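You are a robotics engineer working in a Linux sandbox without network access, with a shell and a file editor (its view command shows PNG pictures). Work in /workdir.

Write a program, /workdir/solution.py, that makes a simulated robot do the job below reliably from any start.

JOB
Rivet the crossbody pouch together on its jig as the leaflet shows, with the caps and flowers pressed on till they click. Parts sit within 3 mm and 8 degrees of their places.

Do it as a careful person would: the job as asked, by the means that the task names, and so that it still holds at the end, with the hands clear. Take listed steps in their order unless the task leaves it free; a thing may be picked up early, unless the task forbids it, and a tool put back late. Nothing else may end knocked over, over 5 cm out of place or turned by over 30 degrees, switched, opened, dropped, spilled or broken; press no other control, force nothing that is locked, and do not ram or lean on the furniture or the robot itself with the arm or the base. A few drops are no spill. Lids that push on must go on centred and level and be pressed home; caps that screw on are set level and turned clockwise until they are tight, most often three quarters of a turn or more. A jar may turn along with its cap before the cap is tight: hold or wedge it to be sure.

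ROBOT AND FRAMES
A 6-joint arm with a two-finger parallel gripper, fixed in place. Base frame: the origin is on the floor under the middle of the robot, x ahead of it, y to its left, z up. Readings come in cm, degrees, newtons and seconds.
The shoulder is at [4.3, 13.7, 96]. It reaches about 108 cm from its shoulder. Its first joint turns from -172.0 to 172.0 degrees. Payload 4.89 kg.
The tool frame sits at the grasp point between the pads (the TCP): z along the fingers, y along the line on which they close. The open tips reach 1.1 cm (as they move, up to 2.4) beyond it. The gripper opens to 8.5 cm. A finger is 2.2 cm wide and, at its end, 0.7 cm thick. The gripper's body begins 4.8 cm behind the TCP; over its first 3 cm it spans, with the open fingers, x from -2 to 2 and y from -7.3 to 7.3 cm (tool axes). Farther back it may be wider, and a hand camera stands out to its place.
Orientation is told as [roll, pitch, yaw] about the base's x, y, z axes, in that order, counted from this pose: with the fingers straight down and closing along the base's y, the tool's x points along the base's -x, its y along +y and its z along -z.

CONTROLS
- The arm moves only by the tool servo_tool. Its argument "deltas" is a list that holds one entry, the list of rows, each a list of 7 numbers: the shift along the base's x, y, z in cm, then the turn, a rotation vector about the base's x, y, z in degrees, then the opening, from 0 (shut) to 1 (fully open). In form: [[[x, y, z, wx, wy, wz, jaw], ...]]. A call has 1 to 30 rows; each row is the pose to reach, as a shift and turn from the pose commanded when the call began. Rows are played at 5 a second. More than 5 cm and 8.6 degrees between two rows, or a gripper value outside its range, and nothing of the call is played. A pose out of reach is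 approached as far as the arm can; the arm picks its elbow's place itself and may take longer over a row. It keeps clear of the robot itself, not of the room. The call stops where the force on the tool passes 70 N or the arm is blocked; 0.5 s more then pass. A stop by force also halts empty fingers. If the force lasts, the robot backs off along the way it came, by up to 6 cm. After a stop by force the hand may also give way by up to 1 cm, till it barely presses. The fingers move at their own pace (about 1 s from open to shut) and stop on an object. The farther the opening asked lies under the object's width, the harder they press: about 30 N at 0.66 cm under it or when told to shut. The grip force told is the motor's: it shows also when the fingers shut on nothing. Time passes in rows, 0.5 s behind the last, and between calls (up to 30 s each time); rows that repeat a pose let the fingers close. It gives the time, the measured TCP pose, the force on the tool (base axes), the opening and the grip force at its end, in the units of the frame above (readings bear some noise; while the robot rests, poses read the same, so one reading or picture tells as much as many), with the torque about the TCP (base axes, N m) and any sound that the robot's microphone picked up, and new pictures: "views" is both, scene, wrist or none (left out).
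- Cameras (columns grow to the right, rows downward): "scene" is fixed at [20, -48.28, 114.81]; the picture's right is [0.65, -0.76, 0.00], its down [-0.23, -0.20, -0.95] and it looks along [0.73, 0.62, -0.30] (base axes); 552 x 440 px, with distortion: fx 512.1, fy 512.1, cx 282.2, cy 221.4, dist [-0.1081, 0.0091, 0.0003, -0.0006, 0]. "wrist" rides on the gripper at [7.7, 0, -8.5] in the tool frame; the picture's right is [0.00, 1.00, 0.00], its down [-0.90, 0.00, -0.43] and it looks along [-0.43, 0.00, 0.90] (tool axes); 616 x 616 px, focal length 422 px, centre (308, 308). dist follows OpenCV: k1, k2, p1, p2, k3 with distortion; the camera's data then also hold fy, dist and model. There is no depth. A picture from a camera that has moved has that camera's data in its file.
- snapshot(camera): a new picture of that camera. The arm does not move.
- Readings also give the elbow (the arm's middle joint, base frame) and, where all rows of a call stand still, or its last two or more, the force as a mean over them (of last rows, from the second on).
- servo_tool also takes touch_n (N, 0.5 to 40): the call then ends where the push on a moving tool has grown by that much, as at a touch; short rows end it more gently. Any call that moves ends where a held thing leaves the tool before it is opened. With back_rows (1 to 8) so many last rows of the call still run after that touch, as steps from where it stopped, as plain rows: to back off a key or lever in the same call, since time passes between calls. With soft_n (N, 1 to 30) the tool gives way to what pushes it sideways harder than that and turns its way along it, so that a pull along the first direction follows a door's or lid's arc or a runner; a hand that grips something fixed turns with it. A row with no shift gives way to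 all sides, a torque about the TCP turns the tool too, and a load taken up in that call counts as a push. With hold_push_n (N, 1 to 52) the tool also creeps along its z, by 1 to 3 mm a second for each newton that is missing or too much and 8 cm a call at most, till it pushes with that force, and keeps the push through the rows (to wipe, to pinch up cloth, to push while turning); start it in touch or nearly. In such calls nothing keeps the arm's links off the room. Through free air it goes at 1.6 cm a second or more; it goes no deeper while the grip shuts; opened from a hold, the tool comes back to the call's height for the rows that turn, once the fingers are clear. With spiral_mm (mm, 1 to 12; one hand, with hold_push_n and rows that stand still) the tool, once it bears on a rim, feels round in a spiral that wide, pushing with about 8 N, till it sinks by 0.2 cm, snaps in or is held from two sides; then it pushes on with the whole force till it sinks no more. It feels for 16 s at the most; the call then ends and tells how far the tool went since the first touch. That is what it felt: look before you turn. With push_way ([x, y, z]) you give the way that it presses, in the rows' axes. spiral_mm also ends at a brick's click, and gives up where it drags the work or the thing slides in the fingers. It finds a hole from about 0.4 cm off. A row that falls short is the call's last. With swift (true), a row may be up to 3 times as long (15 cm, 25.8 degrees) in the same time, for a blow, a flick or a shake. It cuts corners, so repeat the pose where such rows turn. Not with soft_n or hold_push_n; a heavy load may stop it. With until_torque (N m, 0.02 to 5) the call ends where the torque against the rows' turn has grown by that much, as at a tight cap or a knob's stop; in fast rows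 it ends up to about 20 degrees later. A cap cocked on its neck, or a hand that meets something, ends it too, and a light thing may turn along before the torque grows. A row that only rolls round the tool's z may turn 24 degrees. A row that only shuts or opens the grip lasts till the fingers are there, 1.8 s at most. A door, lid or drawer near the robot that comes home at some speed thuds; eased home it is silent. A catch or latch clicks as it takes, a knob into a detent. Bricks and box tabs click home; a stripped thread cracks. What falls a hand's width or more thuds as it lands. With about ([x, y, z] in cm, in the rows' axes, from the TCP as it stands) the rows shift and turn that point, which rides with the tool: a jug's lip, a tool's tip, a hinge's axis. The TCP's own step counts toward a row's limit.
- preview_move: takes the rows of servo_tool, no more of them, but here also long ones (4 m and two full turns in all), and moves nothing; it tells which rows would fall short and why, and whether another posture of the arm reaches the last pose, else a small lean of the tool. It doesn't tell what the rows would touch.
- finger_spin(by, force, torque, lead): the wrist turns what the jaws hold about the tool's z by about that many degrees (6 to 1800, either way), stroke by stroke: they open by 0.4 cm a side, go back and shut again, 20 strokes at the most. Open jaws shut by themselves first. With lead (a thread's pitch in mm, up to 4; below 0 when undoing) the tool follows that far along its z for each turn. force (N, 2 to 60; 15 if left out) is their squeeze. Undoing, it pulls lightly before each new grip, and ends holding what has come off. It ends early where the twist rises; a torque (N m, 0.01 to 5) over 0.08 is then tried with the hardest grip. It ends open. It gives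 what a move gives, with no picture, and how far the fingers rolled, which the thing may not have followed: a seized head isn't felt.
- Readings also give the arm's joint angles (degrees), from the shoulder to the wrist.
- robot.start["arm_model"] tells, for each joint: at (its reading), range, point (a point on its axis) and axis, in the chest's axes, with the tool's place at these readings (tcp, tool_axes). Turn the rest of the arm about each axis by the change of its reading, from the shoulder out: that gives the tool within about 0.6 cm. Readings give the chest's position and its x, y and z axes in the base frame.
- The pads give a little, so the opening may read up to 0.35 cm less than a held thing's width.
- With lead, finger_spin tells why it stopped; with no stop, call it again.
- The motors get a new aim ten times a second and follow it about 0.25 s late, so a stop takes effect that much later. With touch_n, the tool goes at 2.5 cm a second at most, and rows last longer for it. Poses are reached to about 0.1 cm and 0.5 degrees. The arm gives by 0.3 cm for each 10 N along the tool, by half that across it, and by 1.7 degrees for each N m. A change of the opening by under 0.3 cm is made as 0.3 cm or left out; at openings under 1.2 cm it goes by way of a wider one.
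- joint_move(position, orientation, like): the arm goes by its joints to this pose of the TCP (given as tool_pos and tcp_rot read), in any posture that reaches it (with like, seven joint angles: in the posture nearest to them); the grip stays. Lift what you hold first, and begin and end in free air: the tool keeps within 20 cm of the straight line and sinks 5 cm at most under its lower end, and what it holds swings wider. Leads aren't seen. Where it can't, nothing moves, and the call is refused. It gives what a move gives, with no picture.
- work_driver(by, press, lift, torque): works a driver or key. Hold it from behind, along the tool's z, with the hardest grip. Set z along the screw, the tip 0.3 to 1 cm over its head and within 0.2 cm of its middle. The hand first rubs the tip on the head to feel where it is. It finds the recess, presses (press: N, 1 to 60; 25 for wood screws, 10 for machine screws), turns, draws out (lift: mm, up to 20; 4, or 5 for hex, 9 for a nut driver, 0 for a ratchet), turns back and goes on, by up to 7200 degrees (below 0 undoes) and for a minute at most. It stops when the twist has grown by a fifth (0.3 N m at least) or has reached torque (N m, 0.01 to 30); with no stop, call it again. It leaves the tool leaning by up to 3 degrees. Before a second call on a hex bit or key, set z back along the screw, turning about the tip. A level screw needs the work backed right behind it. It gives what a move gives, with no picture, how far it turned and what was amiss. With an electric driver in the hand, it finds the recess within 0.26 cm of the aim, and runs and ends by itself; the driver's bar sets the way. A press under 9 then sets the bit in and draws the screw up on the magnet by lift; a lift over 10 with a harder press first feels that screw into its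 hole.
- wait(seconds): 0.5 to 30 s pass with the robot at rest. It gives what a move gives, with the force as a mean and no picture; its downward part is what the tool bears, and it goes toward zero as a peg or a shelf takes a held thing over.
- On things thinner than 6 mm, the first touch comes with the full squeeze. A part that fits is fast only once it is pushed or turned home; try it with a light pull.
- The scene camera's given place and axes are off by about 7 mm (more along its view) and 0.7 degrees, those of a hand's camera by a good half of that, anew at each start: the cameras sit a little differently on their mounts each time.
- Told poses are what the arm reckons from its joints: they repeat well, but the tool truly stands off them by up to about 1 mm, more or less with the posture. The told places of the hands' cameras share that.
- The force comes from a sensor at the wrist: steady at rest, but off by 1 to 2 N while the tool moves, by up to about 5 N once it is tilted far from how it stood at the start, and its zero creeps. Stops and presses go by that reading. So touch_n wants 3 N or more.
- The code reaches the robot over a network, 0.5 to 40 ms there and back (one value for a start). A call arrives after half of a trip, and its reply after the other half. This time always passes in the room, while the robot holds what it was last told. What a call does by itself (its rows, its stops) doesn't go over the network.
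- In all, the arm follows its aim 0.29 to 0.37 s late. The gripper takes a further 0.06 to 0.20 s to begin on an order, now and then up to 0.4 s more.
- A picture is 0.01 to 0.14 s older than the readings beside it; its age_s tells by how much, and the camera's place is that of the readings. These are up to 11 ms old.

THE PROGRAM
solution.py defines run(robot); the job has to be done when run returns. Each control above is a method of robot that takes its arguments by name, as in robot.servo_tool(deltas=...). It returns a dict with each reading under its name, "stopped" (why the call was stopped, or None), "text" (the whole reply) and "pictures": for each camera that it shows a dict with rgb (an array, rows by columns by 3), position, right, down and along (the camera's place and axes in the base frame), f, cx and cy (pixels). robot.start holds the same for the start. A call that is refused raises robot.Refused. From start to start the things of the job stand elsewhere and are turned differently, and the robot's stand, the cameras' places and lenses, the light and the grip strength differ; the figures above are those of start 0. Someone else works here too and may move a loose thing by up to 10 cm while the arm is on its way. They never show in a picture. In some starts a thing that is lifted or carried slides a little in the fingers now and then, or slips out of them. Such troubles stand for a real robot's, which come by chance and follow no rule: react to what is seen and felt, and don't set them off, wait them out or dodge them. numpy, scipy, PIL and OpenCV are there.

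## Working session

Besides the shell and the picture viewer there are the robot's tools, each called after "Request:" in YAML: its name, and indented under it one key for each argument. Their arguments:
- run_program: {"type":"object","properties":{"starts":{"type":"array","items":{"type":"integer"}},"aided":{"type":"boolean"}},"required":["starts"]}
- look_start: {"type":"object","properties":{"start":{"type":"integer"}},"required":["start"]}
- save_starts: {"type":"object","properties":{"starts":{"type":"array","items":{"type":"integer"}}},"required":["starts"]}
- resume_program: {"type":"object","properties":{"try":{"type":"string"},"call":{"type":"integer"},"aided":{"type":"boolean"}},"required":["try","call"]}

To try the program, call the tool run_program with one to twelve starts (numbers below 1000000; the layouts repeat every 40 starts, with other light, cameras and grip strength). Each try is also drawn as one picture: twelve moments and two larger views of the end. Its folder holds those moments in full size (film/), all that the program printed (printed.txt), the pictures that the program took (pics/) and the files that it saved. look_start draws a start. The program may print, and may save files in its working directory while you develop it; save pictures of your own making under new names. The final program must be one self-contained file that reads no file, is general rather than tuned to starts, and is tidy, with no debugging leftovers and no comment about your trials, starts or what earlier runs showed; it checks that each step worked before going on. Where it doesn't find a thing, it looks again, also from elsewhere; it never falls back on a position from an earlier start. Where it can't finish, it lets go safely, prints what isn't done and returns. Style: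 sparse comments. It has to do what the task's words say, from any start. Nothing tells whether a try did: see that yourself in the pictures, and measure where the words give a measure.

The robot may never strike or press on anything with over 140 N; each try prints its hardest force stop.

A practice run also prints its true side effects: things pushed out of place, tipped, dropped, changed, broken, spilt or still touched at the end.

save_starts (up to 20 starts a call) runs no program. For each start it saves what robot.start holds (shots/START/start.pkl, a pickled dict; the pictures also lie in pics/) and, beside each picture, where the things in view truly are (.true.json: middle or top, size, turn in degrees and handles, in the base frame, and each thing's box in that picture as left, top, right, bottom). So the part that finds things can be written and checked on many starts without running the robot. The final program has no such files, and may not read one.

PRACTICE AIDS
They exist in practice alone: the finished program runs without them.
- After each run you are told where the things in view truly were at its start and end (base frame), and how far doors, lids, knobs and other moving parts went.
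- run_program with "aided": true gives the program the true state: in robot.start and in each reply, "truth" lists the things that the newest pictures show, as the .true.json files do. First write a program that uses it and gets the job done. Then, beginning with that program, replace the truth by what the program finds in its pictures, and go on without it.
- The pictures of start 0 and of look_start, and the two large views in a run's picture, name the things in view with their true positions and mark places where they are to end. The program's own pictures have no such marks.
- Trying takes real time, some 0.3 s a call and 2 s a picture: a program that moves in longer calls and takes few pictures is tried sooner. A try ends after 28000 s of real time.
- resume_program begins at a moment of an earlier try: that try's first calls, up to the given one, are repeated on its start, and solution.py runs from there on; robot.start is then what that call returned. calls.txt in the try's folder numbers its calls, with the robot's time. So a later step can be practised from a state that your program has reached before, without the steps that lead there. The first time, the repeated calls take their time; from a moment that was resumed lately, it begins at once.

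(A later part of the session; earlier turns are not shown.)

```bash
cd /workdir && cat src/g_job.py
```

```text
PROBES = np.vstack([np.zeros(3), circle(0.11, 0, n=6)[[3, 0, 2, 5, 4, 1]], circle(0.21, 0, n=10)[[5, 0, 6, 1, 4, 9, 7, 2, 3, 8]]])
AROUND = (0, 30, -30, 60, -60, 90, -90, 120, -120, 150, -150, 180)


class Grip:
    """How the pads take a part: their lowest corner stands low over its foot and back from the
    point. They open to gape and shut on width, or on as little as least. They may end short
    of the depth that a sure hold needs."""

    def __init__(self, point, low, back, width, gape, headings=AROUND, least=None, short=0.0):
        self.point, self.low, self.back = np.array([*point, 0.0]), low, back
        self.width, self.gape, self.headings = width, gape, headings
        self.least, self.short = least or width - 0.3, short

    def tool(self, pose, yaw, lean):
        R, side = leaning(yaw, lean), np.sign(lean)
        corner = self.point + UP * self.low - turn([0, 0, yaw]) @ [side * self.back, 0, 0]
        return pose * Pose(corner - R @ [side * PAD_HALF, 0, tip_reach(self.width)], R)

    def clearance(self, relief, tool):
        return relief.clearance(tool, self.gape, max(self.width, 1.3))


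GRIPS = {POST: Grip((0, 0), 0.45, 0.5, 0.48, 2.0), CAP: Grip((0, 0), 0.13, 0.45, 1.18, 2.3),
         TAB: Grip((2.85, 0), 0.28, 0.45, 1.05, 1.45, (90, -90)),
         **{part: Grip((0, 0), 0.12, 0.95, 2.15, 3.8, (0, 60, -60, 120, -120, 180)) for part in STUDS},
         **{part: Grip(part.centre[:2], 0.33, 0.45, 1.58, 3.0) for part in PANELS}}
BY_RING = Grip((3.3, 0), 0.15, 0.45, 2.85, 3.7, (0, 180))
BY_STEM = Grip((-0.8, 0), 0.11, 0.45, 0.48, 1.6)
RIGHTING = Grip((0, 0), 0.11, 0.0, 1.18, 2.3)
TURNING_OVER = Grip((0, 0), 0.11, -0.3, 2.15, 3.8)
FELT_FREE, FELT_TOUCH, FELT_SQUEEZE = 3.45, 2.5, 1.6
WAIST = 0.58
DROOP = 3.0


def hang_of(part, grip):
    """How far a held part may reach below the fingertips. A panel can droop from its knob."""
    return grip.low + DROOP * (part in PANELS)


def grips_round(found, frame):
    """Grips that enclose a small part however it lies, with their headings and leans."""
    points = frame.inverse()(found.pose(found.part.solid))
    yaws = sorted(range(-180, 180, 15), key=lambda yaw: abs(wrap(yaw, 90)))
    for lean, yaw in itertools.product((LEAN, 1, -LEAN, 8, -8, 30, -30), yaws):
        along, across, _ = turn([0, 0, yaw]).T
        ends = points[[np.argmin(points @ across), np.argmax(points @ across)]]
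        width, span = round(float((ends[1] - ends[0]) @ across), 1), abs((ends[1] - ends[0]) @ along) / 2
        for back, play in itertools.product((0.35, 0.7, 1.1, 1.5, 1.85), (1.0, 0.4)):
            short = max(0.0, 0.31 + (back + span) * np.tan(np.radians(abs(lean))) - ends[:, 2].min())
            if width < 3.4 and span + 0.2 < back < 2 * PAD_HALF - span - 0.2 and short < 0.65:
                yield Grip(ends.mean(axis=0)[:2], 0.11, back, width, width + play, least=0.3, short=short), yaw, lean


class Job(Lookout):
    def __init__(self, robot):
        super().__init__(robot)
        self.lead = np.array([-0.06, 0.0, 0.0])
        self.load = None
        self.unsure = False
        self.barred = []
        self.tried = collections.Counter()

    def can_pick(self, grip, pick, relief, slack):
        return (all(self.arm.reaches(pick.raised(up), slack) for up in (0, 3)) and grip.clearance(relief, pick) > 0.02
                and not any(np.linalg.norm(pick.t - p.t) < 0.4 and np.linalg.norm(turn_of(pick.R @ p.R.T)) < 9 for p in self.barred))

    def plan(self, found, seat):
        """The tool pose that takes a part so that it can go straight to its seat, leaning no more
        than the reach needs, and the part's pose as it is taken."""
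        part, grip, arm = found.part, GRIPS[found.part], self.arm
        if found.pose.slant > (12 if part in PANELS else 3.5):
            return None
        poses = [found.pose]
        if part in (POST, CAP, *STUDS):
            nearest = seat.yaw + (wrap(found.pose.yaw - seat.yaw, 60) if part in STUDS else 0)
            poses = [Pose(found.pose.t, yaw=nearest + yaw) for yaw in grip.headings]
        yaws = (0, 12, 24, -12, -24, 45, -45) if part in PANELS else (0,)
        relief = self.relief(self.things)
        for slack, lean, yaw in itertools.product((0.9, 0.4, 0.1), np.arange(LEAN, 48, 2.0), yaws):
            place = grip.tool(seat, self.jig.yaw - seat.yaw + yaw, lean)
            for pose in poses if arm.reaches(place.raised(3), slack) and arm.reaches(place, slack) else ():
                pick = pose * seat.inverse() * place
                if self.can_pick(grip, pick, relief, slack):
                    print("plan", part.name, slack, lean, yaw, round(pose.yaw), round(grip.clearance(relief, pick), 2))  #DEV
                    return pick, pose
        return None

    def pinch(self, part, grip, pick, pose):
        """Comes down from above, shuts the fingers and lifts. The part's pose in the tool's frame is kept."""
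        arm = self.arm
        self.load = part, grip, pick.inverse() * pose
        arm.move(pick.raised(1.0), pick, step=0.5, touch_n=6)
        if arm.tool.t[2] > pick.t[2] + 0.15:
            self.barred.append(pick)
            raise Trouble("something is in the fingers' way")
        arm.grip(FELT_SQUEEZE * (part in STUDS and grip.width > 2))
        held = arm.tool.inverse() * pose
        held.t[1] -= held(grip.point)[1]
        self.load = part, grip, held
        print("grip", part.name, arm.opening, arm.reply["grasp_force"], arm.tool.t - pick.t, arm.force, arm.reply["joint angles"][3])  #DEV
        if not grip.least < arm.opening < grip.width + 0.3:
            arm.grip(grip.gape)
            raise Trouble(f"the fingers missed the {part.name}")
        arm.held_width = arm.opening
        arm.move(arm.aim.raised(1.6), step=0.6)
        if part in PANELS and pose.slant > 1.5:
            lifted = arm.aim.raised(min(0.25 * pose.slant, 4))
            arm.move(lifted, lifted.turned(turn([0, 0, pose.yaw]) @ pose.R.T, (lifted * held)(grip.point)), step=1.0)

    def take(self, found, seat):
        """Picks up a part so that it can be seated. Where that can't be done, moves it to a better place."""
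        part, grip = found.part, GRIPS[found.part]
        plan = self.plan(found, seat)
        if not plan or part is BACK and self.over_jig(found):
            self.rescue(found)
            return False
        self.load = part, grip, plan[0].inverse() * plan[1]
        self.travel(plan[0].raised(3.0), opening=grip.gape, look=True)
        close = refit(self.view().without(self.things), found, 0.5)
        log_fit("close", close, found.pose)  #DEV
        plan = seen_well(close) and self.plan(close, seat)
        if not plan:
            raise Trouble(f"the {part.name} is not where it was")
        if np.linalg.norm(turn_of(plan[0].R @ self.arm.aim.R.T)) > 8 or apart(plan[0].t, self.arm.aim.t) > 0.5:
            self.arm.move(plan[0].raised(3.0))
        self.pinch(part, grip, *plan)
        return True

    def over_jig(self, found):
        return found.part in PANELS and abs(self.jig.inverse()(found.place)[1]) < 11.5

    def rescues(self, found):
        """Ways to take a part that lies awkwardly: grip, its frame, tool heading and lean, and the
        turn that stands it up."""
        part, pose = found.part, found.pose
        if pose.slant > 50 and part not in PANELS:
            foot = pose(UP * (0.18 if part is POST else 0.38) if part in (POST, CAP) else part.middle)
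            frame = Pose([*foot[:2], pose(part.solid)[:, 2].min()], yaw=heading(-pose.R[:, 2]))
            for yaw in ((0,) if pose.slant < 150 else AROUND) if part in (POST, CAP) else ():
                if abs(wrap(frame.yaw + yaw - self.jig.yaw)) < 100:
                    yield RIGHTING, frame * Pose(yaw=yaw), 180, -52, min(pose.slant, 97)
            for yaw, lean in ((180, 1), (0, -1)) if part is POST and 90 < pose.slant < 120 else ():
                yield BY_STEM, frame, yaw, lean, 0
            for yaw in (0, 60, -60) if part in STUDS and pose.slant > 150 else ():
                yield TURNING_OVER, Pose(frame.t, yaw=self.jig.yaw + wrap(pose.yaw - self.jig.yaw, 60) + yaw), 180, -60, 108
        else:
            frame = pose if part is TAB or part in PANELS else Pose(found.place - part.middle, yaw=pose.yaw)
            for lean, grip in itertools.product((LEAN, 8, 28, 38, 46), [GRIPS[part]] + [BY_RING] * (part is TAB)):
                for yaw in sorted(grip.headings, key=lambda h: abs(wrap(h + frame.yaw - self.jig.yaw))):
                    if lean <= LEAN or abs(wrap(yaw + frame.yaw - self.jig.yaw)) < 60:
                        yield grip, frame, yaw, lean, 0
        if part not in PANELS:
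            yield from ((grip, frame, yaw, lean, 0) for grip, yaw, lean in grips_round(found, frame))

    def rescue(self, found):
        part, relief = found.part, self.relief(self.things)
        ways = [(self.tried[part, grip.width, yaw, lean] + 4 * (up + grip.short), up, grip, frame, yaw, lean, flip)
                for (grip, frame, yaw, lean, flip), up in itertools.product(self.rescues(found), (0.0, 0.15, 0.3))]
        for _, up, grip, frame, yaw, lean, flip in sorted(ways, key=lambda way: way[0]):
            pick = grip.tool(frame, yaw, lean).raised(up)
            if self.can_pick(grip, pick, relief, 0.1):
                put = self.parking(part, grip, pick.inverse() * frame, flip, found.pose.slant > 50)
                if put:
                    print("RESCUE", part.name, (grip.width, grip.back, round(grip.short, 2)), up, yaw, lean, flip, "to", self.jig.inverse()(put.t))  #DEV
                    self.load = part, grip, pick.inverse() * frame
                    self.tried[part, grip.width, yaw, lean] += 1
                    self.travel(pick.raised(3.0), opening=grip.gape)
                    self.pinch(part, grip, pick, frame)
                    self.tried.clear()
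                    self.park(put)
                    return
        if self.refusals(found) > 1:
            raise Unfinished(f"a {part.name} lies where the fingers cannot take it")
        print("NO GRIP", part.name, self.jig.inverse()(found.place), found.pose.slant)  #DEV
        self.awkward.append((part, found.place))
        self.look_again(part, found.place)

    def parking(self, part, grip, held, flip=0, fallen=False):
        """The tool pose that sets a held part down on a free place in a tray."""
        relief, here = self.relief(self.things), (self.arm.tool * held).t
        corners = part.solid[:, :2]
        margin = 0.3 if part in PANELS else 1.5 if part is TAB else 2.5
        footprint = np.vstack([box(*np.linspace(corners.min(0) - room, corners.max(0) + room, count).T, (0,))
                               for room, count in ((margin, 16), (margin + 3, 6 if part in PANELS else 0)) if count])
        facing = 90 - heading(held.inverse().R[:, 1])
        yaws = (0,) if part in PANELS else (-90, 90, 0, 180) if part is TAB else (
            (-60, 60, -90, 90) if fallen and not flip else [facing + yaw for yaw in AROUND])
        for yaw in yaws:
            options = []
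            for tray in self.trays.values() or [self.jig * Pose((-2, -26, -MAT_UNDER_JIG))]:
                rest = tray * Pose(yaw=yaw) * Pose(-part.middle * [1, 1, 0])
                shifts = box(np.arange(-7, 6, 0.4), np.arange(-11, 11.1, 0.8), (0,))
                bumps = np.mean(np.abs(relief(rest(footprint) + (shifts @ tray.R.T)[:, None]) - self.mat_level), axis=1)
                costs = 2000 * bumps + 2 * shifts[:, 0] + np.linalg.norm(rest.t + shifts @ tray.R.T - here, axis=1)
                options.append((costs.min(), rest.shifted(tray.R @ shifts[np.argmin(costs)])))
            rest = min(options, key=lambda option: option[0])[1]
            put = rest.turned(turn(rest.R[:, 1] * flip), rest(UP * WAIST)) * held.inverse()
            put = put.raised(part.radius - WAIST if flip else 0)
            put = put.raised(max(0.0, 0.08 - grip.clearance(relief, put)))
            if self.arm.reaches(put, 0.1) and self.arm.reaches(put.raised(3), 0.1):
                return put
        return None

    def park(self, put):
        part, grip, held = self.load
        self.travel(put.raised(0.8), hang=hang_of(part, grip) + (1.4 if part in STUDS else 0.4), step=2.5)
        self.arm.move(put.raised(0.03), step=0.25, touch_n=4)
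        self.let_go()
        self.look_again(part, (put * held)(part.middle))

    def let_go(self):
        part, grip, _ = self.load
        self.arm.grip(max(FELT_FREE * (part in STUDS), min(grip.width + 0.7, grip.gape)))
        self.arm.move(self.arm.aim.raised(2.5), step=0.8, look=True)

    def in_hand(self, view):
        """Fits the held part, which may have turned between the pads. Returns the fit and the part's pose."""
        part, grip, held = self.load
        expected, axes = view.tool * held, turn([0, 0, heading(view.tool.R[:, 1]) - 90])
        spread = (0.15, 0.1, 0.08, 1, 3, 2) if part in PANELS else (0.15, 0.04, 0.03, 0.5, 1, 4 if part in STUDS else 1)
        droops = range(0, 25, 6) if part in PANELS else (0,)
        yaws = range(-28, 29, 4) if part in PANELS or part in STUDS else (0,)
        options = []
        for droop, yaw in sorted(itertools.product(droops, yaws), key=lambda pair: pair[0] + 2 * abs(pair[1])):
            twist = Pose(part.centre, turn([0, -droop, 0]) @ turn([0, 0, yaw])) * Pose(-part.centre)
            if part in STUDS:
                found = fit(view, part.squashed(view.opening / 2.95, yaw), expected, spread, 0.35, axes)
                options.append((found, found.pose * twist))
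            else:
                found = fit(view, part, expected * twist, spread, 0.35, axes)
                options.append((found, found.pose))
            if found.share > 0.9:
                break
        return max(options, key=lambda option: option[0].share + option[0].snug)

    def carry(self, step, height):
        """Carries the held part to a height over its seat and sees how it is held. Returns the view without it."""
        part, grip, held = self.load
        way = [(step.seat * held.inverse()).raised(height)]
        u, v, z = self.jig.inverse()(self.arm.aim.t)
        if part not in PANELS and abs(v) > 12:
            way.insert(0, Pose(self.jig([np.clip(u, -1, 9), 9 * np.sign(v), z]), way[0].R))
        self.travel(*way, hang=hang_of(part, grip), step=2.5, look=True)
        view = self.view()
        found, pose = self.in_hand(view)
        log_fit("hand", found, view.tool * held); print("  twist", wrap(pose.yaw - (view.tool * held).yaw), found.snug)  #DEV
        if max(found.shares[:2]) < 0.5:
            raise Trouble(f"the {part.name} is not held as it should be")
        self.load = part, grip, view.tool.inverse() * pose
        goal = step.seat * self.load[2].inverse()
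        shift = np.linalg.norm(pose(grip.point) - (view.tool * held)(grip.point))
        slid = shift > (0.25 if part in STUDS else 0.15) or pose.slant > 4
        turned = np.linalg.norm(turn_of(goal.R @ way[-1].R.T)) > 5
        if slid and part not in PANELS or turned and not (
                self.arm.reaches(goal, 0.1) and self.relief(self.seated).clearance(goal.raised(step.rest), grip.width) > -0.05):
            raise Trouble(f"the {part.name} has slid in the fingers")
        return view.without([(found.part, found.pose)])

    def true_seat(self, view, step):
        if step.mark:
            spread = (0.15, 0.15, 0.01, 0.02, 0.02, 1 if step.mark is POCKET_FACE else 0.02)
            found = fit(view, step.mark, step.mark_at, spread, 0.25)
            log_fit("mark", found, step.mark_at)  #DEV
            seat = found.pose * step.mark_at.inverse() * step.seat
            if found.share > 0.6 and found.counts[0] > 10 and apart(seat.t, step.seat.t) < 0.3:
                return seat
        return step.seat

    def lower(self, step, held, seat):
        """Lowers the held part onto its seat, feeling about while something is in its way."""
        arm, part = self.arm, step.part
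        rest = step.rest + 0.22 * (part in STUDS)  # a squeezed flower's hole is too narrow to go right down
        blocked_at = 0.0
        for offset in PROBES:
            entry = max(step.entry, blocked_at)
            goal = (seat * held.inverse()).shifted(offset + self.lead * (part is POST or part in STUDS))
            start, depth = goal.raised(entry + 0.2), max(entry - 0.45, rest)
            arm.move(start, step=0.4)
            arm.settle(start, held(part.holes), 0.07 if part in PANELS else 0.045)
            miss = arm.tool.t - goal.t  #DEV
            arm.move(arm.aim.raised(depth - entry - 0.25), step=0.15)
            print("  probe", offset, miss, arm.tool.t - goal.t, turn_of(arm.tool.R @ goal.R.T), arm.force)  #DEV
            height = arm.tool.t[2] - goal.t[2]
            if height < max(depth + 0.12, blocked_at - 0.17):
                if depth > rest:
                    arm.move(arm.aim.raised(rest - depth + 0.05), step=0.2, touch_n=7)
                    print("  laid", arm.tool.t - goal.t, turn_of(arm.tool.R @ goal.R.T), arm.force)  #DEV
                if part is POST and not self.unsure:
                    self.lead = self.lead + 0.3 * offset
                return
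            blocked_at = max(blocked_at, height)
        arm.move(start, step=0.4)
        raise Trouble(f"the {step.name} will not go in")

    def push(self, limit):
        """Pushes down, harder by degrees, until a click is heard or the force passes limit."""
        arm = self.arm
        start, clicks = arm.aim, arm.clicks
        way = turn([0, 0, arm.bearing(start)]) @ [-0.08, 0, -1]  # the arm gives outward under the load
        for depth in (1.1, 1.5, 1.9, 2.4):
            if arm.clicks > clicks or arm.force[2] > limit:
                break
            arm.move(start.shifted(way * depth), step=0.2)
            print("  push", depth, arm.tool.t - start.t, arm.force)  #DEV
        arm.move(start, step=0.4)
        return arm.clicks > clicks

    def press(self, part, pose):
        """Presses a part home with the shut fingertips."""
        arm, top = self.arm, pose([0, 0, part.height])
        for lean in range(0, 40, 6):
            R = leaning(self.jig.yaw, lean)
            goal = Pose(top - R @ [PAD_HALF * (lean > 0), 0, tip_reach(0)], R)
            if arm.reaches(goal.raised(1.0)):
                break
        self.travel(goal.raised(1.0), opening=0.0)
        arm.settle(goal.raised(1.0), np.zeros((1, 3)), 0.08)
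        arm.move(goal, step=0.3)
        print("  tips", lean, arm.tool.t - goal.t, arm.force)  #DEV
        clicked = self.push(27)
        arm.move(arm.aim.raised(2.0), step=0.8)
        return clicked

    def sitting(self, view, part, seat):
        """The pose of a part that is seen to sit on its seat, or None. A flower may be turned on its stud."""
        spread = {POST: (0.2, 0.2, 0.02, 8, 8, 0.1), CAP: (0.2, 0.2, 0.05, 3, 3, 0.1)}.get(part, (0.2, 0.2, 0.1, 2, 2, 4))
        yaws, play, twist = ((0, 20, -20), 0.4, 45) if part in STUDS else ((0,), 0.25, 5.5)
        found = max((fit(view, part, seat * Pose(yaw=yaw), spread, 0.3) for yaw in yaws), key=lambda f: f.snug)
        log_fit("after", found, seat)  #DEV
        off = found.pose.t - seat.t
        sits = (seen_well(found) and np.hypot(*off[:2]) < play and abs(off[2]) < 0.18
                and found.pose.slant < (1.3 if part in PANELS else 6.5) and abs(wrap(found.pose.yaw - seat.yaw)) < twist)
        if not sits: print("BAD", f"v{_n[0]}", part.name, off, found.pose.slant, wrap(found.pose.yaw - seat.yaw), found.shares[:2])  #DEV
        return found.pose if sits else None

    def confirm(self, part, seat, view):
        return self.sitting(view, part, seat) or self.sitting(self.look_at(seat(part.middle), 18 if part in PANELS else 11, slope=40), part, seat)

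    def straighten(self, part, pose, seat):
        """Turns a flower on its stud. Lifted off again, it might take the pouch along."""
        for _ in range(3):
            askew = pose and wrap(pose.yaw - seat.yaw, 60)
            if not askew or abs(askew) < 4:
                break
            print("NOTE straighten", askew)  #DEV
            tool = GRIPS[part].tool(Pose(pose.t, yaw=seat.yaw + askew), 0, LEAN)
            self.travel(tool.raised(1.5), opening=FELT_FREE)
            self.arm.move(tool, step=0.4, touch_n=5)
            self.arm.grip(FELT_TOUCH)
            print("  light grip", self.arm.opening, self.arm.reply["grasp_force"], self.arm.force)  #DEV
            self.arm.move(self.arm.aim.turned(turn([0, 0, -askew]), pose.t))
            self.let_go()
            pose = self.confirm(part, seat, self.view())
        return pose

    def audit(self):
        """Makes sure that the posts and tabs that nothing holds yet are still in place."""
        done = [step.part for step in self.steps if step.done]
        open_steps = [s for s in self.steps if s.done and (s.part is POST and BACK not in done or s.part is TAB and done.count(CAP) < 2)]
        self.unsure = False
        if open_steps:
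            view = self.look_at(np.mean([s.seat.t for s in open_steps], axis=0), 15, slope=36)
            for step in open_steps:
                if not self.confirm(step.part, step.seat, view):
                    step.done = False
                    self.look_again(step.part, step.seat.t)

    def attempt(self, step):
        part = step.part
        found = self.find(part, step.seat.t)
        under = found.place + 0.7 * (found.pose(part.solid) - found.place)
        relief = self.relief([(f.part, f.pose) for f in self.loose if f is not found and f.part in PANELS])
        if not found.examined and np.abs(relief(under) - self.mat_level).max() > 0.05:
            self.examine(family_of(part), found.place)
            return
        self.loose.remove(found)
        if not self.take(found, step.seat):
            return
        if part in PANELS:
            self.carry(step, CARRY + DROOP - step.seat.t[2] + self.jig.t[2])
        seat = self.true_seat(self.carry(step, step.entry + 0.7), step)
        self.lower(step, self.load[2], seat)
        snaps = part is CAP or part in STUDS
        step.done = part is CAP and self.push(17)
        self.let_go()
        pose = step.done or self.confirm(part, seat.raised(step.rest * snaps), self.view())
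        if part in STUDS:
            pose = self.straighten(part, pose, seat.raised(step.rest))
        step.done = bool(step.done or pose and (not snaps or self.press(part, pose)))
        if not step.done:
            self.unsure = True
            self.look_again(part, seat(part.middle))

    def recover(self):
        """Sets down what the fingers hold, or looks for what they have lost."""
        self.unsure = True
        if self.load:
            part, grip, held = self.load
            put = self.arm.held_width and self.parking(part, grip, held)
            if put:
                self.park(put)
            else:
                spot = (self.arm.tool * held)(part.middle)
                self.release()
                self.look_again(part, spot)

    def release(self):
        """Sets a held part down where it is, and lifts the hand clear."""
        if self.arm.held_width:
            self.arm.held_width = None
            self.arm.move(self.arm.aim.raised(-6.0), step=0.4, touch_n=4)
            self.arm.grip(self.load[1].gape)
        self.arm.move(self.arm.aim.raised(3.0), step=1.0)

    def work(self):
        self.locate_jig()
        attempts, trouble = collections.Counter(), False
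        while not all(step.done for step in self.steps):
            step = next(step for step in self.steps if not step.done)
            attempts[step] += 1
            if attempts[step] > 24:
                raise Unfinished(f"the {step.name} would not go into its place")
            if not trouble: log_state(self)  #DEV
            try:
                if trouble:
                    self.recover()
                trouble, self.load = False, None
                if self.unsure and not any(self.over_jig(f) for f in self.loose):
                    self.audit()
                else:
                    self.attempt(step)
                    self.unsure |= step.done and step in (self.steps[5], self.steps[10])
            except Trouble as reason:
                print("TROUBLE", step.name, reason, f"v{_n[0]}", self.jig.inverse()(self.arm.tool.t), self.arm.opening)  #DEV
                trouble = True
        self.look_at(self.jig([8, 0, 0]), 17)


def run(robot):
    job = Job(robot) if 'RESUME' not in globals() else resume_job(robot)
    try:
        job.work()
    except Exception as reason:
        import traceback; print("NO", traceback.format_exc()[-700:]) if not isinstance(reason, Unfinished) else 0  #DEV
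        left = [step.name for step in job.steps if not step.done] if job.steps else ["the whole job"]
        print(f"Not done: {', '.join(left) or 'the last look'} ({reason}).")
        with contextlib.suppress(robot.Refused):
            job.release()
    else:
        print("Done: the pouch is riveted together.")
```

```bash
cd /workdir && cat src/f_look.py src/d_find.py
```

```text
LEAN = 18.0
CARRY = 2.3


class Step:
    """A part and its seat on the jig. Over the seat, it meets its mate at the height entry and comes
    to rest at the height rest. The mark is a part that shows where the seat truly is."""

    def __init__(self, name, part, seat, entry, rest=0.0, mark=None, mark_at=None):
        self.name, self.part, self.seat, self.entry, self.rest = name, part, seat, entry, rest
        self.mark, self.mark_at = mark, mark_at
        self.done = False


def leaflet(jig):
    posts = [jig * Pose(socket - UP * SOCKET_DEPTH) for socket in SOCKETS]
    tip = POST.height - SOCKET_DEPTH
    for n, post in enumerate(posts, 1):
        yield Step(f"post {n}", POST, post, SOCKET_DEPTH, 0.0, RING, post.raised(SOCKET_DEPTH))
    for layer, part in enumerate(PANELS):
        yield Step(part.name, part, jig.raised(layer * SHEET), tip - layer * SHEET)
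    for name, socket, post, yaw in zip(("left tab", "right tab"), SOCKETS, posts, (90, -90)):
        yield Step(name, TAB, jig * Pose(socket + UP * 2 * SHEET, yaw=yaw), tip - 2 * SHEET, 0.05, POST_TIP, post)
    for n, (socket, post) in enumerate(zip(SOCKETS, posts), 1):
        yield Step(f"cap {n}", CAP, jig * Pose(socket + UP * CAP_SEAT), tip - CAP_SEAT, 0.15, POST_TIP, post)
    pocket = jig.raised(2 * SHEET + FACING)
    for part, stud in STUDS.items():
        yield Step(part.name, part, pocket * Pose(stud), STUD_HEIGHT, 0.1, POCKET_FACE, pocket)


class Lookout:
    """Finds the jig, the trays and the loose parts with the wrist camera."""

    def __init__(self, robot):
        self.arm = Arm(robot)
        picture = robot.start["pictures"]["wrist"]
        self.told_mount = self.mount = self.arm.tool.inverse() * Pose(picture["position"], self.axes(picture))
        self.balance = np.ones(3)
        self.jig = None
        self.trays = {}
        self.loose = []
        self.awkward = []
        self.steps = []

    @property
    def seated(self):
        return [(step.part, step.seat) for step in self.steps if step.done]

    @property
    def mat_level(self):
        return self.jig.t[2] - MAT_UNDER_JIG

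    @staticmethod
    def axes(picture):
        return Rotation.from_matrix(np.c_[picture["right"], picture["down"], picture["along"]]).as_matrix()

    def view(self):
        arm = self.arm
        picture = arm.reply["pictures"].get("wrist") or arm.robot.snapshot(camera="wrist")["pictures"]["wrist"]
        tool = Pose(arm.tool.t, self.axes(picture) @ self.told_mount.R.T)
        view = View(picture, tool, self.mount, arm.opening, self.balance)
        log_view(self, view)  #DEV
        return view

    def travel(self, *way, hang=0.3, step=4.0, **options):
        """Rises clear of the work, passes over the given poses and comes down at the last."""
        def clear(pose):
            tip = pose([[x, 0, tip_reach(1.3)] for x in (-PAD_HALF, PAD_HALF)])[:, 2].min()
            return pose.raised(max(0.0, self.jig.t[2] + CARRY + hang - tip))

        if not self.arm.move(*map(clear, (self.arm.aim, *way)), way[-1], step=step, **options):
            raise Trouble("the arm was stopped on its way")

    def look_at(self, point, height, yaw=0.0, lean=15.0, slope=30.0):
        """A view of a point from height above it, along a line that slopes this far from plumb."""
        R = leaning(yaw, lean)
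        camera = point + turn([0, 0, yaw]) @ [-height * np.tan(np.radians(slope)), 0, height]
        self.travel(self.arm.drawn_in(Pose(camera - R @ self.mount.t, R), 0.8), opening=FULL_OPENING, look=True)
        return self.view()

    def locate_jig(self):
        arm = self.arm
        level = max(arm.tool.t[2], arm.base[2] + 8)
        for ahead, left in ((62, 15), (62, -10), (62, 40), (48, 15), (48, -20), (48, 45), (62, 5), (62, 28)):
            arm.move(Pose([arm.base[0] + ahead, left, level], leaning(0, 12)), opening=FULL_OPENING, look=True)
            self.jig = find_jig(self.view())
            if self.jig and self.calibrate():
                self.steps = list(leaflet(self.jig))
                return
        raise Unfinished("the jig was not found")

    def calibrate(self):
        """Solves for the camera's mount and the jig's pose from the socket rings, seen from several sides."""
        sights = []
        for u, height, yaw, lean, slope in ((6.5, 17, 0, 12, 30), (5, 16, 65, 14, 33), (5, 16, -65, 14, 33),
                                            (6.5, 13, 0, 32, 48), (5, 14, 0, 0, 20)):
            view = self.look_at(self.jig([u, 0, 0]), height, yaw, lean, slope)
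            if not sights:
                plate = view.project(self.jig(box(np.arange(2, 12), np.arange(-2.5, 3), (0,))))
                grey = np.array([np.median(view.sample(c, plate)) for c in cv2.split(view.rgb)])
                self.balance = grey.mean() / grey
                view = self.view()
            for pixel in find_rings(view, self.jig.t[2]):
                gaps = [apart(self.jig(s), view.on_plane(pixel, self.jig.t[2])) for s in SOCKETS]
                if min(gaps) < 1.9:
                    sights.append((view, SOCKETS[np.argmin(gaps)], pixel))
        if len(sights) < 14:
            return False

        def solved(x):
            return self.told_mount * Pose(x[:3], turn(x[3:6])), Pose(x[6:9], yaw=x[9])

        def misses(x):
            mount, jig = solved(x)
            for view, _, _ in sights:
                view.camera = view.tool * mount
            gaps = [(view.on_plane(pixel, jig.t[2]) - jig(socket))[:2] for view, socket, pixel in sights]
            return np.r_[np.concatenate(gaps), 0.02 * x[:6]]

        result = least_squares(misses, np.r_[np.zeros(6), self.jig.t, self.jig.yaw], loss="soft_l1", f_scale=0.03)
        print("calib", len(sights), result.x, result.fun.std(), self.balance)  #DEV
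        if np.median(np.abs(result.fun)) > 0.05:
            return False
        self.mount, self.jig = solved(result.x)
        return True

    def wanted(self, part):
        return any(step.part is part and not step.done for step in self.steps)

    def relief(self, things):
        solids = [tray(solid) for tray in self.trays.values() for solid in TRAY_SOLIDS]
        return Relief(self.jig, solids + [pose(piece) for part, pose in things for piece in part.pieces])

    @property
    def things(self):
        return self.seated + [(f.part, f.pose) for f in self.loose]

    @property
    def panels(self):
        return [(part, pose) for part, pose in self.things if part in PANELS]

    def note(self, view):
        """Updates what lies loose from a view. Returns the odd spots in it."""
        relief = self.relief([(part, pose) for part, pose in self.seated if part in PANELS])

        def ground(spot):
            u, v, _ = self.jig.inverse()(spot)
            return float(np.sort(relief(spot + circle(0.7, 0, n=8)))[2]) if -16 < u < 21.5 and abs(v) < 58 else None

        def still_there(f):
            if f.examined or view.sample(view.free, view.project(f.pose(f.part.solid))).min() < 0.99:
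                return True
            again = refit(view, f, 0.3)
            return seen_well(again) and apart(again.place, f.place) < 0.3

        self.loose = list(filter(still_there, self.loose))
        found, odd = find_parts(view.without(self.things), ground, self.mat_level)
        odd = [(family, spot) for family, spot in odd
               if not any(f.part in family and apart(f.place, spot) < (3 if family is PANELS else 0.8) for f in self.loose)]
        self.loose += [f for f in found if self.wanted(f.part)
                       and not any(g.part is f.part and apart(f.place, g.place) < 1 for g in self.loose)]
        print("note", f"v{_n[0]}", [(f.part.name[:1] + f.part.name.split()[1][:2], *np.round(self.jig.inverse()(f.place)[:2], 1).tolist()) for f in found], "odd", [(fam[0].name, *np.round(self.jig.inverse()(s)[:2], 1).tolist()) for fam, s in odd])  #DEV
        return odd

    def survey(self, side):
        """Looks over the tray on one side of the jig and measures where it stands."""
        middle = self.trays[side].t if side in self.trays else self.jig([1, 29 * side, -1])
        for _ in range(3):
            view = self.look_at(middle, 22, slope=38)
            mats = [view.on_plane(p, self.mat_level) for p in view.blobs(view["green"] > 0.04, self.mat_level, 20, 1000)]
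            mats = [spots for spots in mats if self.jig.inverse()(spots.mean(axis=0))[1] * side > 10]
            if not mats:
                break
            centre, size, angle = cv2.minAreaRect(np.float32(np.vstack(mats)[:, :2]))
            middle = np.array([*centre, self.mat_level])
            if np.abs(np.sort(size) - MAT_SIZE).max() < 0.6:
                self.trays[side] = Pose(middle, yaw=wrap(angle + 90 * (size[0] > size[1]), 180)) * Pose((-0.08, 0, 0))
                break
            print("NOTRAY", size)  #DEV
            if side in self.trays and apart(middle, self.trays[side].t) < 1.5:
                break
        return self.note(view)

    def examine(self, family, spot):
        """Looks at a spot from three sides, to tell what lies there and how."""
        big = family is PANELS
        self.loose = [f for f in self.loose if f.part not in family or apart(f.place, spot) > (3 if big else 1)]
        views = [self.look_at(spot, 20 if big else 12, yaw, LEAN, 40).without(self.things) for yaw in (0, 55, -55)]
        strays = find_strays(views, family, list(filter(self.wanted, family)), spot, self.relief(self.panels))
        for found in strays:
            found.examined = True
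            self.loose = [f for f in self.loose if f.part is not found.part or apart(f.place, found.place) > 1] + [found]
        print("EXAMINED", f"v{_n[0]}", family[0].name, self.jig.inverse()(spot), [(found.part.name, self.jig.inverse()(found.pose.t), round(found.pose.slant), round(found.pose.yaw), round(float(found.worth), 2)) for found in strays])  #DEV

    def look_again(self, part, spot):
        """After a mishap with a part, finds out what has changed round a spot."""
        before, side = list(self.loose), self.jig.inverse()(spot)[1]
        if abs(side) > 6 or part in PANELS:
            self.survey(1 if side > 0 else -1)
        odd = self.note(self.look_at(np.r_[spot[:2], self.jig.t[2]], 24 if part in PANELS else 18, slope=36))
        moved = [(family_of(f.part), f.place) for f in self.loose if f not in before]
        tried = []
        for family, place in sorted(moved + odd, key=lambda pair: apart(pair[1], spot)):
            known = any(f.examined and f.part in family and apart(f.place, place) < max(f.part.radius, 1) for f in self.loose)
            known |= any(other is family and apart(place, there) < 1.5 for other, there in tried)
            if apart(place, spot) < 13 and not known and len(tried) < 4 and (family is not PANELS or part in PANELS):
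                tried.append((family, place))
                self.examine(family, place)

    def find(self, part, near):
        """The loose part of a kind that is nearest to a point; looks farther afield while none is known."""
        home = 1 if part in (BACK, TALL) else -1
        places = [home, (7, 0), (-4, 13), (9, 18), (-4, 36), (9, 38), -home, (-4, -4), (9, -16), (-4, -18), (3, 48), home]
        dismissed = []
        while not any(f.part is part for f in self.loose):
            if not places:
                raise Unfinished(f"no {part.name} could be found")
            place = places.pop(0)
            odd = self.survey(place) if place in (1, -1) else self.note(self.look_at(self.jig([place[0], place[1] * home, -1]), 20, slope=36))
            for family, spot in odd:
                if part in family and not any(f.part is part for f in self.loose) and all(apart(spot, s) > 1.5 for s in dismissed):
                    dismissed.append(spot)
                    self.examine(family, spot)
        return min((f for f in self.loose if f.part is part), key=lambda f: (self.refusals(f), not f.examined, apart(f.place, near)))

    def refusals(self, found):
        return sum(part is found.part and apart(place, found.place) < 0.6 for part, place in self.awkward)


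def find_jig(view):
    """The jig's pose from its two lilac rests, borne out by the red rings before them."""
    depth = view.camera.t[2] - 30
    lilac = (view["magenta"] > 0.06) & (view["blue"] > 0.04) & (view["white"] > 0.3)
    rests = [(p.mean(axis=0), len(p)) for p in view.blobs(lilac, depth, 2, 60)]
    best, most = None, 3.5
    for (a, size_a), (b, size_b) in itertools.permutations(rests, 2):
        z = view.camera.t[2] - 30 * 2 * REST_CENTRE[1] / apart(view.on_plane(a, depth), view.on_plane(b, depth))
        left, right = view.on_plane(a, z), view.on_plane(b, z)
        if not all(5 < n / view.scale(p) ** 2 < 18 for n, p in ((size_a, left), (size_b, right))):
            continue
        jig = Pose((left + right) / 2, yaw=heading(left - right) - 90) * Pose(-REST_CENTRE * [1, 0, 1])
        near = np.vstack([circle(r, 0) for r in np.arange(0.3, 1.4, 0.1)])
        redness = [view.sample(view["red"], view.project(jig(s + near))) for s in SOCKETS]
        rings = sum(np.percentile(r, 93) - np.median(r) > 0.025 for r in redness)
        if rings > most:
            best, most = jig, rings
    return best


def navy_share(view, pixels, z):
    """How much of the ground just outside a region is navy, as a panel's border is."""
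    corners = view.on_plane(cv2.convexHull(np.int32(pixels))[:, 0], z)
    middle = (corners.min(axis=0) + corners.max(axis=0)) / 2
    lengths = np.linalg.norm(np.roll(corners, -1, axis=0) - corners, axis=1)
    border = np.vstack([np.linspace(a, b, 1 + int(4 * n)) for a, b, n in zip(corners, np.roll(corners, -1, axis=0), lengths)])
    border += 0.5 * (border - middle) / np.maximum(np.linalg.norm(border - middle, axis=1), 0.1)[:, None]
    return view.sample(view.navy, view.project(border)).mean()


def regions(view, family, z):
    """The regions of a view that have the colour and about the size of a family of parts."""
    if family is PANELS:
        masks, areas = [view["white"] > level for level in (0.45, 0.3, 0.6)], (25, 170)
    elif PINK in family:
        masks, areas = [(view["magenta"] > 0.1) & (view["red"] > 0.12)], (2.5, 14)
    else:
        masks, areas = [view.brass], (3.5, 14) if YELLOW in family else (0.4, 4.0)
    for mask in masks:
        for pixels in view.blobs(cv2.morphologyEx(np.uint8(mask), cv2.MORPH_CLOSE, np.ones((3, 3))) > 0, z, *areas):
            if family is not PANELS or navy_share(view, pixels, z) > 0.35:
                yield pixels


def overlap(view, found, pixels):
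    """Intersection over union of a fitted silhouette and a region of the picture."""
    region = np.zeros(view.free.shape, np.uint8)
    region[pixels[:, 1], pixels[:, 0]] = 1
    cv2.drawContours(region, cv2.findContours(region, cv2.RETR_EXTERNAL, cv2.CHAIN_APPROX_SIMPLE)[0], -1, 1, -1)
    shape = view.draw(found.part.pieces, found.pose) * np.uint8(view.free)
    region |= shape & view.draw(found.part.edges[0].cover, found.pose)
    return np.count_nonzero(shape & region) / max(np.count_nonzero(shape | region), 1)


def tab_guesses(view, pixels, z):
    """Searches round a piece of gold ring for the navy strap that belongs to it."""
    ring = np.vstack([RING_PATH[1:-1], (RING_PATH[1:-2] + RING_PATH[2:-1]) / 2])
    strap = box((-0.6, 0.7, 1.4, 2.0, 2.8), (-0.6, 0.6), (SHEET,))
    beside = np.vstack([box((0.0, 1.0), (-1.4, 1.4), (0,)), [(-1.3, 0, 0)]])
    middle = view.on_plane(pixels.mean(axis=0), z + 0.5) - UP * 0.5
    shifts = box(np.arange(-1.2, 1.3, 0.2), np.arange(-1.2, 1.3, 0.2), (0,))
    gold = cv2.GaussianBlur(np.float32(view.brass), (0, 0), 1.0)
    best, most = [], 1.0
    for yaw in range(0, 360, 8):
        pose = Pose(middle, yaw=yaw) * Pose((-4.0, 0, 0))
        score = sum(weight * view.sample(image, view.project(pose(points) + shifts[:, None])).mean(axis=1)
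                    for weight, image, points in ((1, gold, ring), (1, view.navy, strap), (-0.3, view.navy, beside)))
        if score.max() > most:
            best, most = [pose.shifted(shifts[np.argmax(score)])], score.max()
    return best


def panel_guesses(view, part, pixels, z):
    """Tells a panel by the size of its white face; its knob shows which way it lies."""
    centre, size, angle = cv2.minAreaRect(np.float32(view.on_plane(pixels, z + SHEET)[:, :2]))
    for quarter in range(4):
        length, width = size[quarter % 2], size[1 - quarter % 2]
        if abs(width / 8.4 - 1) < 0.2 and abs(length / (part.length - 1.1) - 1) < 0.2:
            pose = Pose([*centre, z], yaw=angle + 90 * quarter) * Pose((0.45 - part.length / 2, 0, 0))
            knob = view.sample(view["brown"], view.project(pose(part.centre + circle(0.4, 0))))
            if np.mean(knob > 0.2) > 0.15:
                yield pose


def guesses(view, part, pixels, z, anyhow):
    """Poses in which a part seen as this region may rest on the level z; with anyhow, fallen over as well."""
    if part in PANELS:
        return panel_guesses(view, part, pixels, z)
    if part is TAB:
        return tab_guesses(view, pixels, z)
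    attitudes = [(0, yaw) for yaw in ((0, 20, -20) if part in STUDS else (0,))]
    if anyhow and part in (POST, CAP):
        attitudes += [(106 if part is POST else 90, yaw) for yaw in range(0, 360, 40)] + [(180, 0)] * (part is CAP)
    middle = view.on_plane(pixels.mean(axis=0), z + 0.5) - UP * 0.5
    turns = [turn([0, 0, yaw]) @ turn([0, -tip, 0]) for tip, yaw in attitudes]
    return [Pose(middle - R @ UP * [0.5, 0.5, 0] - UP * (part.pieces[0] @ R[2]).min() * (R[2, 2] < 0.9), R) for R in turns]


def hollow(view, pose):
    """Whether a flower shows the dark hole in its hub where its button should be."""
    hole, rim = (np.median(view.sample(view.rgb[..., 0], view.project(pose(circle(radius, 1.1))))) for radius in (0.15, 0.5))
    return hole < 0.7 * rim


def worth(found, sights):
    """How well a fit explains the regions seen; 0 if it does not."""
    if found.part in PANELS:
        marks = found.share - 0.1, found.shares[2] + 0.2
    elif found.part is TAB:
        marks = found.share + 0.22, found.shares[1] + 0.1
    else:
        marks = found.share, np.mean([overlap(view, found, pixels) for view, pixels in sights]) - 0.03
    return sum(marks) + found.snug - 0.04 * (found.pose.slant > 50) if min(marks) > 0.58 else 0


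def identify(sights, parts, levels):
    """The part that best explains a region. Seen from several sides, it need not lie flat on one of the levels."""
    views, anyhow = [view for view, _ in sights], len(sights) > 1
    best, most = None, 0
    for part in parts:
        if part is TAB and most > 2.1:
            break
        starts = sights if part is TAB or part in PANELS else sights[:1]
        for (view, pixels), z in itertools.product(starts, levels):
            for guess in guesses(view, part, pixels, z, anyhow):
                if part in PANELS:
                    spread = (1.0, 1.0, 0.3, 2.0, 2.0, 5.0)
                else:
                    spread = (0.5, 0.5, 0.04 if anyhow else 0.01, 0.02, 0.02, 0.02 if part in (POST, CAP) and guess.slant < 1 else 10)
                fits = [fit(views, part, guess, spread, 0.9 if part in PANELS else 0.4)]
                if part in STUDS and hollow(view, fits[0].pose):
                    fits = [fit(views, part, fits[0].pose * OVERTURNED, spread, 0.3)]
                if anyhow:
                    fits = [fit(views, part, fits[0].pose, spread, 0.3)]
                    fits += [fit(views, part, fit(views, part, fits[0].pose, FREE, 0.5).pose, FREE, 0.3)]
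                for found, doubt in zip(fits, (0, 0.3)):
                    found.worth = worth(found, sights) - doubt
                    if found.worth > most:
                        best, most = found, found.worth
    return best


def halves(pixels):
    """A region cut in two across its length."""
    centred = pixels - pixels.mean(axis=0)
    along = centred @ np.linalg.svd(centred, full_matrices=False)[2][0]
    return [pixels[along < 0], pixels[along >= 0]]


def find_parts(view, ground, level):
    """The parts that stand whole in a view, and the odd regions that look like parts but fit none.
    ground gives the height under a point, or None where no part can be."""
    found, odd = [], []
    for family in FAMILIES:
        for pixels in list(regions(view, family, level)):
            z = ground(view.on_plane(pixels.mean(axis=0), level + 0.5))
            z = z and ground(view.on_plane(pixels.mean(axis=0), z + 0.5))
            if z is None or view.free[pixels[:, 1], pixels[:, 0]].mean() < 0.5:
                continue
            spot = view.on_plane(pixels.mean(axis=0), z + 0.5)
            if family is PANELS and any(apart(spot, f.place) < 3 for f in found):
                continue
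            fits = [identify([(view, pixels)], family, [z])]
            if not fits[0] and CAP in family and len(pixels) > 2 * view.scale(spot) ** 2:
                fits = [identify([(view, half)], (POST, CAP), [z]) for half in halves(pixels)]
            for best in filter(None, fits):
                found.append(best)
                view = view.without([(best.part, best.pose)])
            if not all(fits):
                odd.append((family, spot, pixels))
    return found, [(family, spot) for family, spot, pixels in odd if view.free[pixels[:, 1], pixels[:, 0]].mean() > 0.3
                   and not (family is PANELS and any(f.part in PANELS and apart(spot, f.place) < 3 for f in found))]


def crossing(sights):
    """The point nearest to the lines of sight."""
    rays = [view.rays(pixels.mean(axis=0)) for view, pixels in sights]
    across = [np.eye(3) - np.outer(ray, ray) / (ray @ ray) for ray in rays]
    return np.linalg.solve(sum(across), sum(a @ view.camera.t for a, (view, _) in zip(across, sights)))


def find_strays(views, family, parts, spot, relief):
    """Those of these parts of a family that lie near a spot in any attitude, from views of several sides."""
    reach, link = (8, 5) if family is PANELS else (2.8, 1.5)
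    seen = [[(view.on_plane(p.mean(axis=0), spot[2]), p) for p in regions(view, family, spot[2])] for view in views]
    seeds = sorted((place for group in seen for place, _ in group if apart(place, spot) < reach), key=lambda p: apart(p, spot))
    found, tried = [], set()
    for seed in seeds:
        nearest = [(view, *min(group, key=lambda region: apart(region[0], seed))) for view, group in zip(views, seen) if group]
        sights = [(view, pixels) for view, place, pixels in nearest if apart(place, seed) < link]
        areas = [len(pixels) / view.scale(seed) ** 2 for view, pixels in sights]
        sights = [sight for sight, area in zip(sights, areas) if 0.5 < area / np.median(areas) < 1.6]
        key = tuple(id(pixels) for _, pixels in sights)
        if len(sights) < 2 or key in tried or len(tried) > 5 or any(apart(seed, f.place) < max(link / 1.5, f.part.radius) for f in found):
            continue
        tried.add(key)
        middle = crossing(sights)
        under = relief(middle + np.vstack([circle(share * link, 0) for share in (0.1, 0.3, 0.6)]))
        levels = [z for z, _ in collections.Counter(np.round(under, 2)).most_common(2)]
        best = identify(sights, parts, levels) or identify(sights, parts, [np.clip(middle[2], under.min(), under.max() + 2) - 0.5])
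        if best and not any(apart(best.place, f.place) < 0.8 for f in found):
            found.append(best)
    return found


def seen_well(found):
    if found.part in PANELS:
        return max(found.shares[:2]) > 0.65 and found.shares[2] > 0.3
    return found.shares[1] > 0.55 and found.share > 0.3 if found.part is TAB else found.share > 0.65


def refit(view, found, reach):
    spread = ROUND if found.part in (POST, CAP) else (0.5, 0.5, 0.05, 0.5, 0.5, 3) if found.part in PANELS else FLAT
    return fit(view, found.part, found.pose, spread, reach)
```

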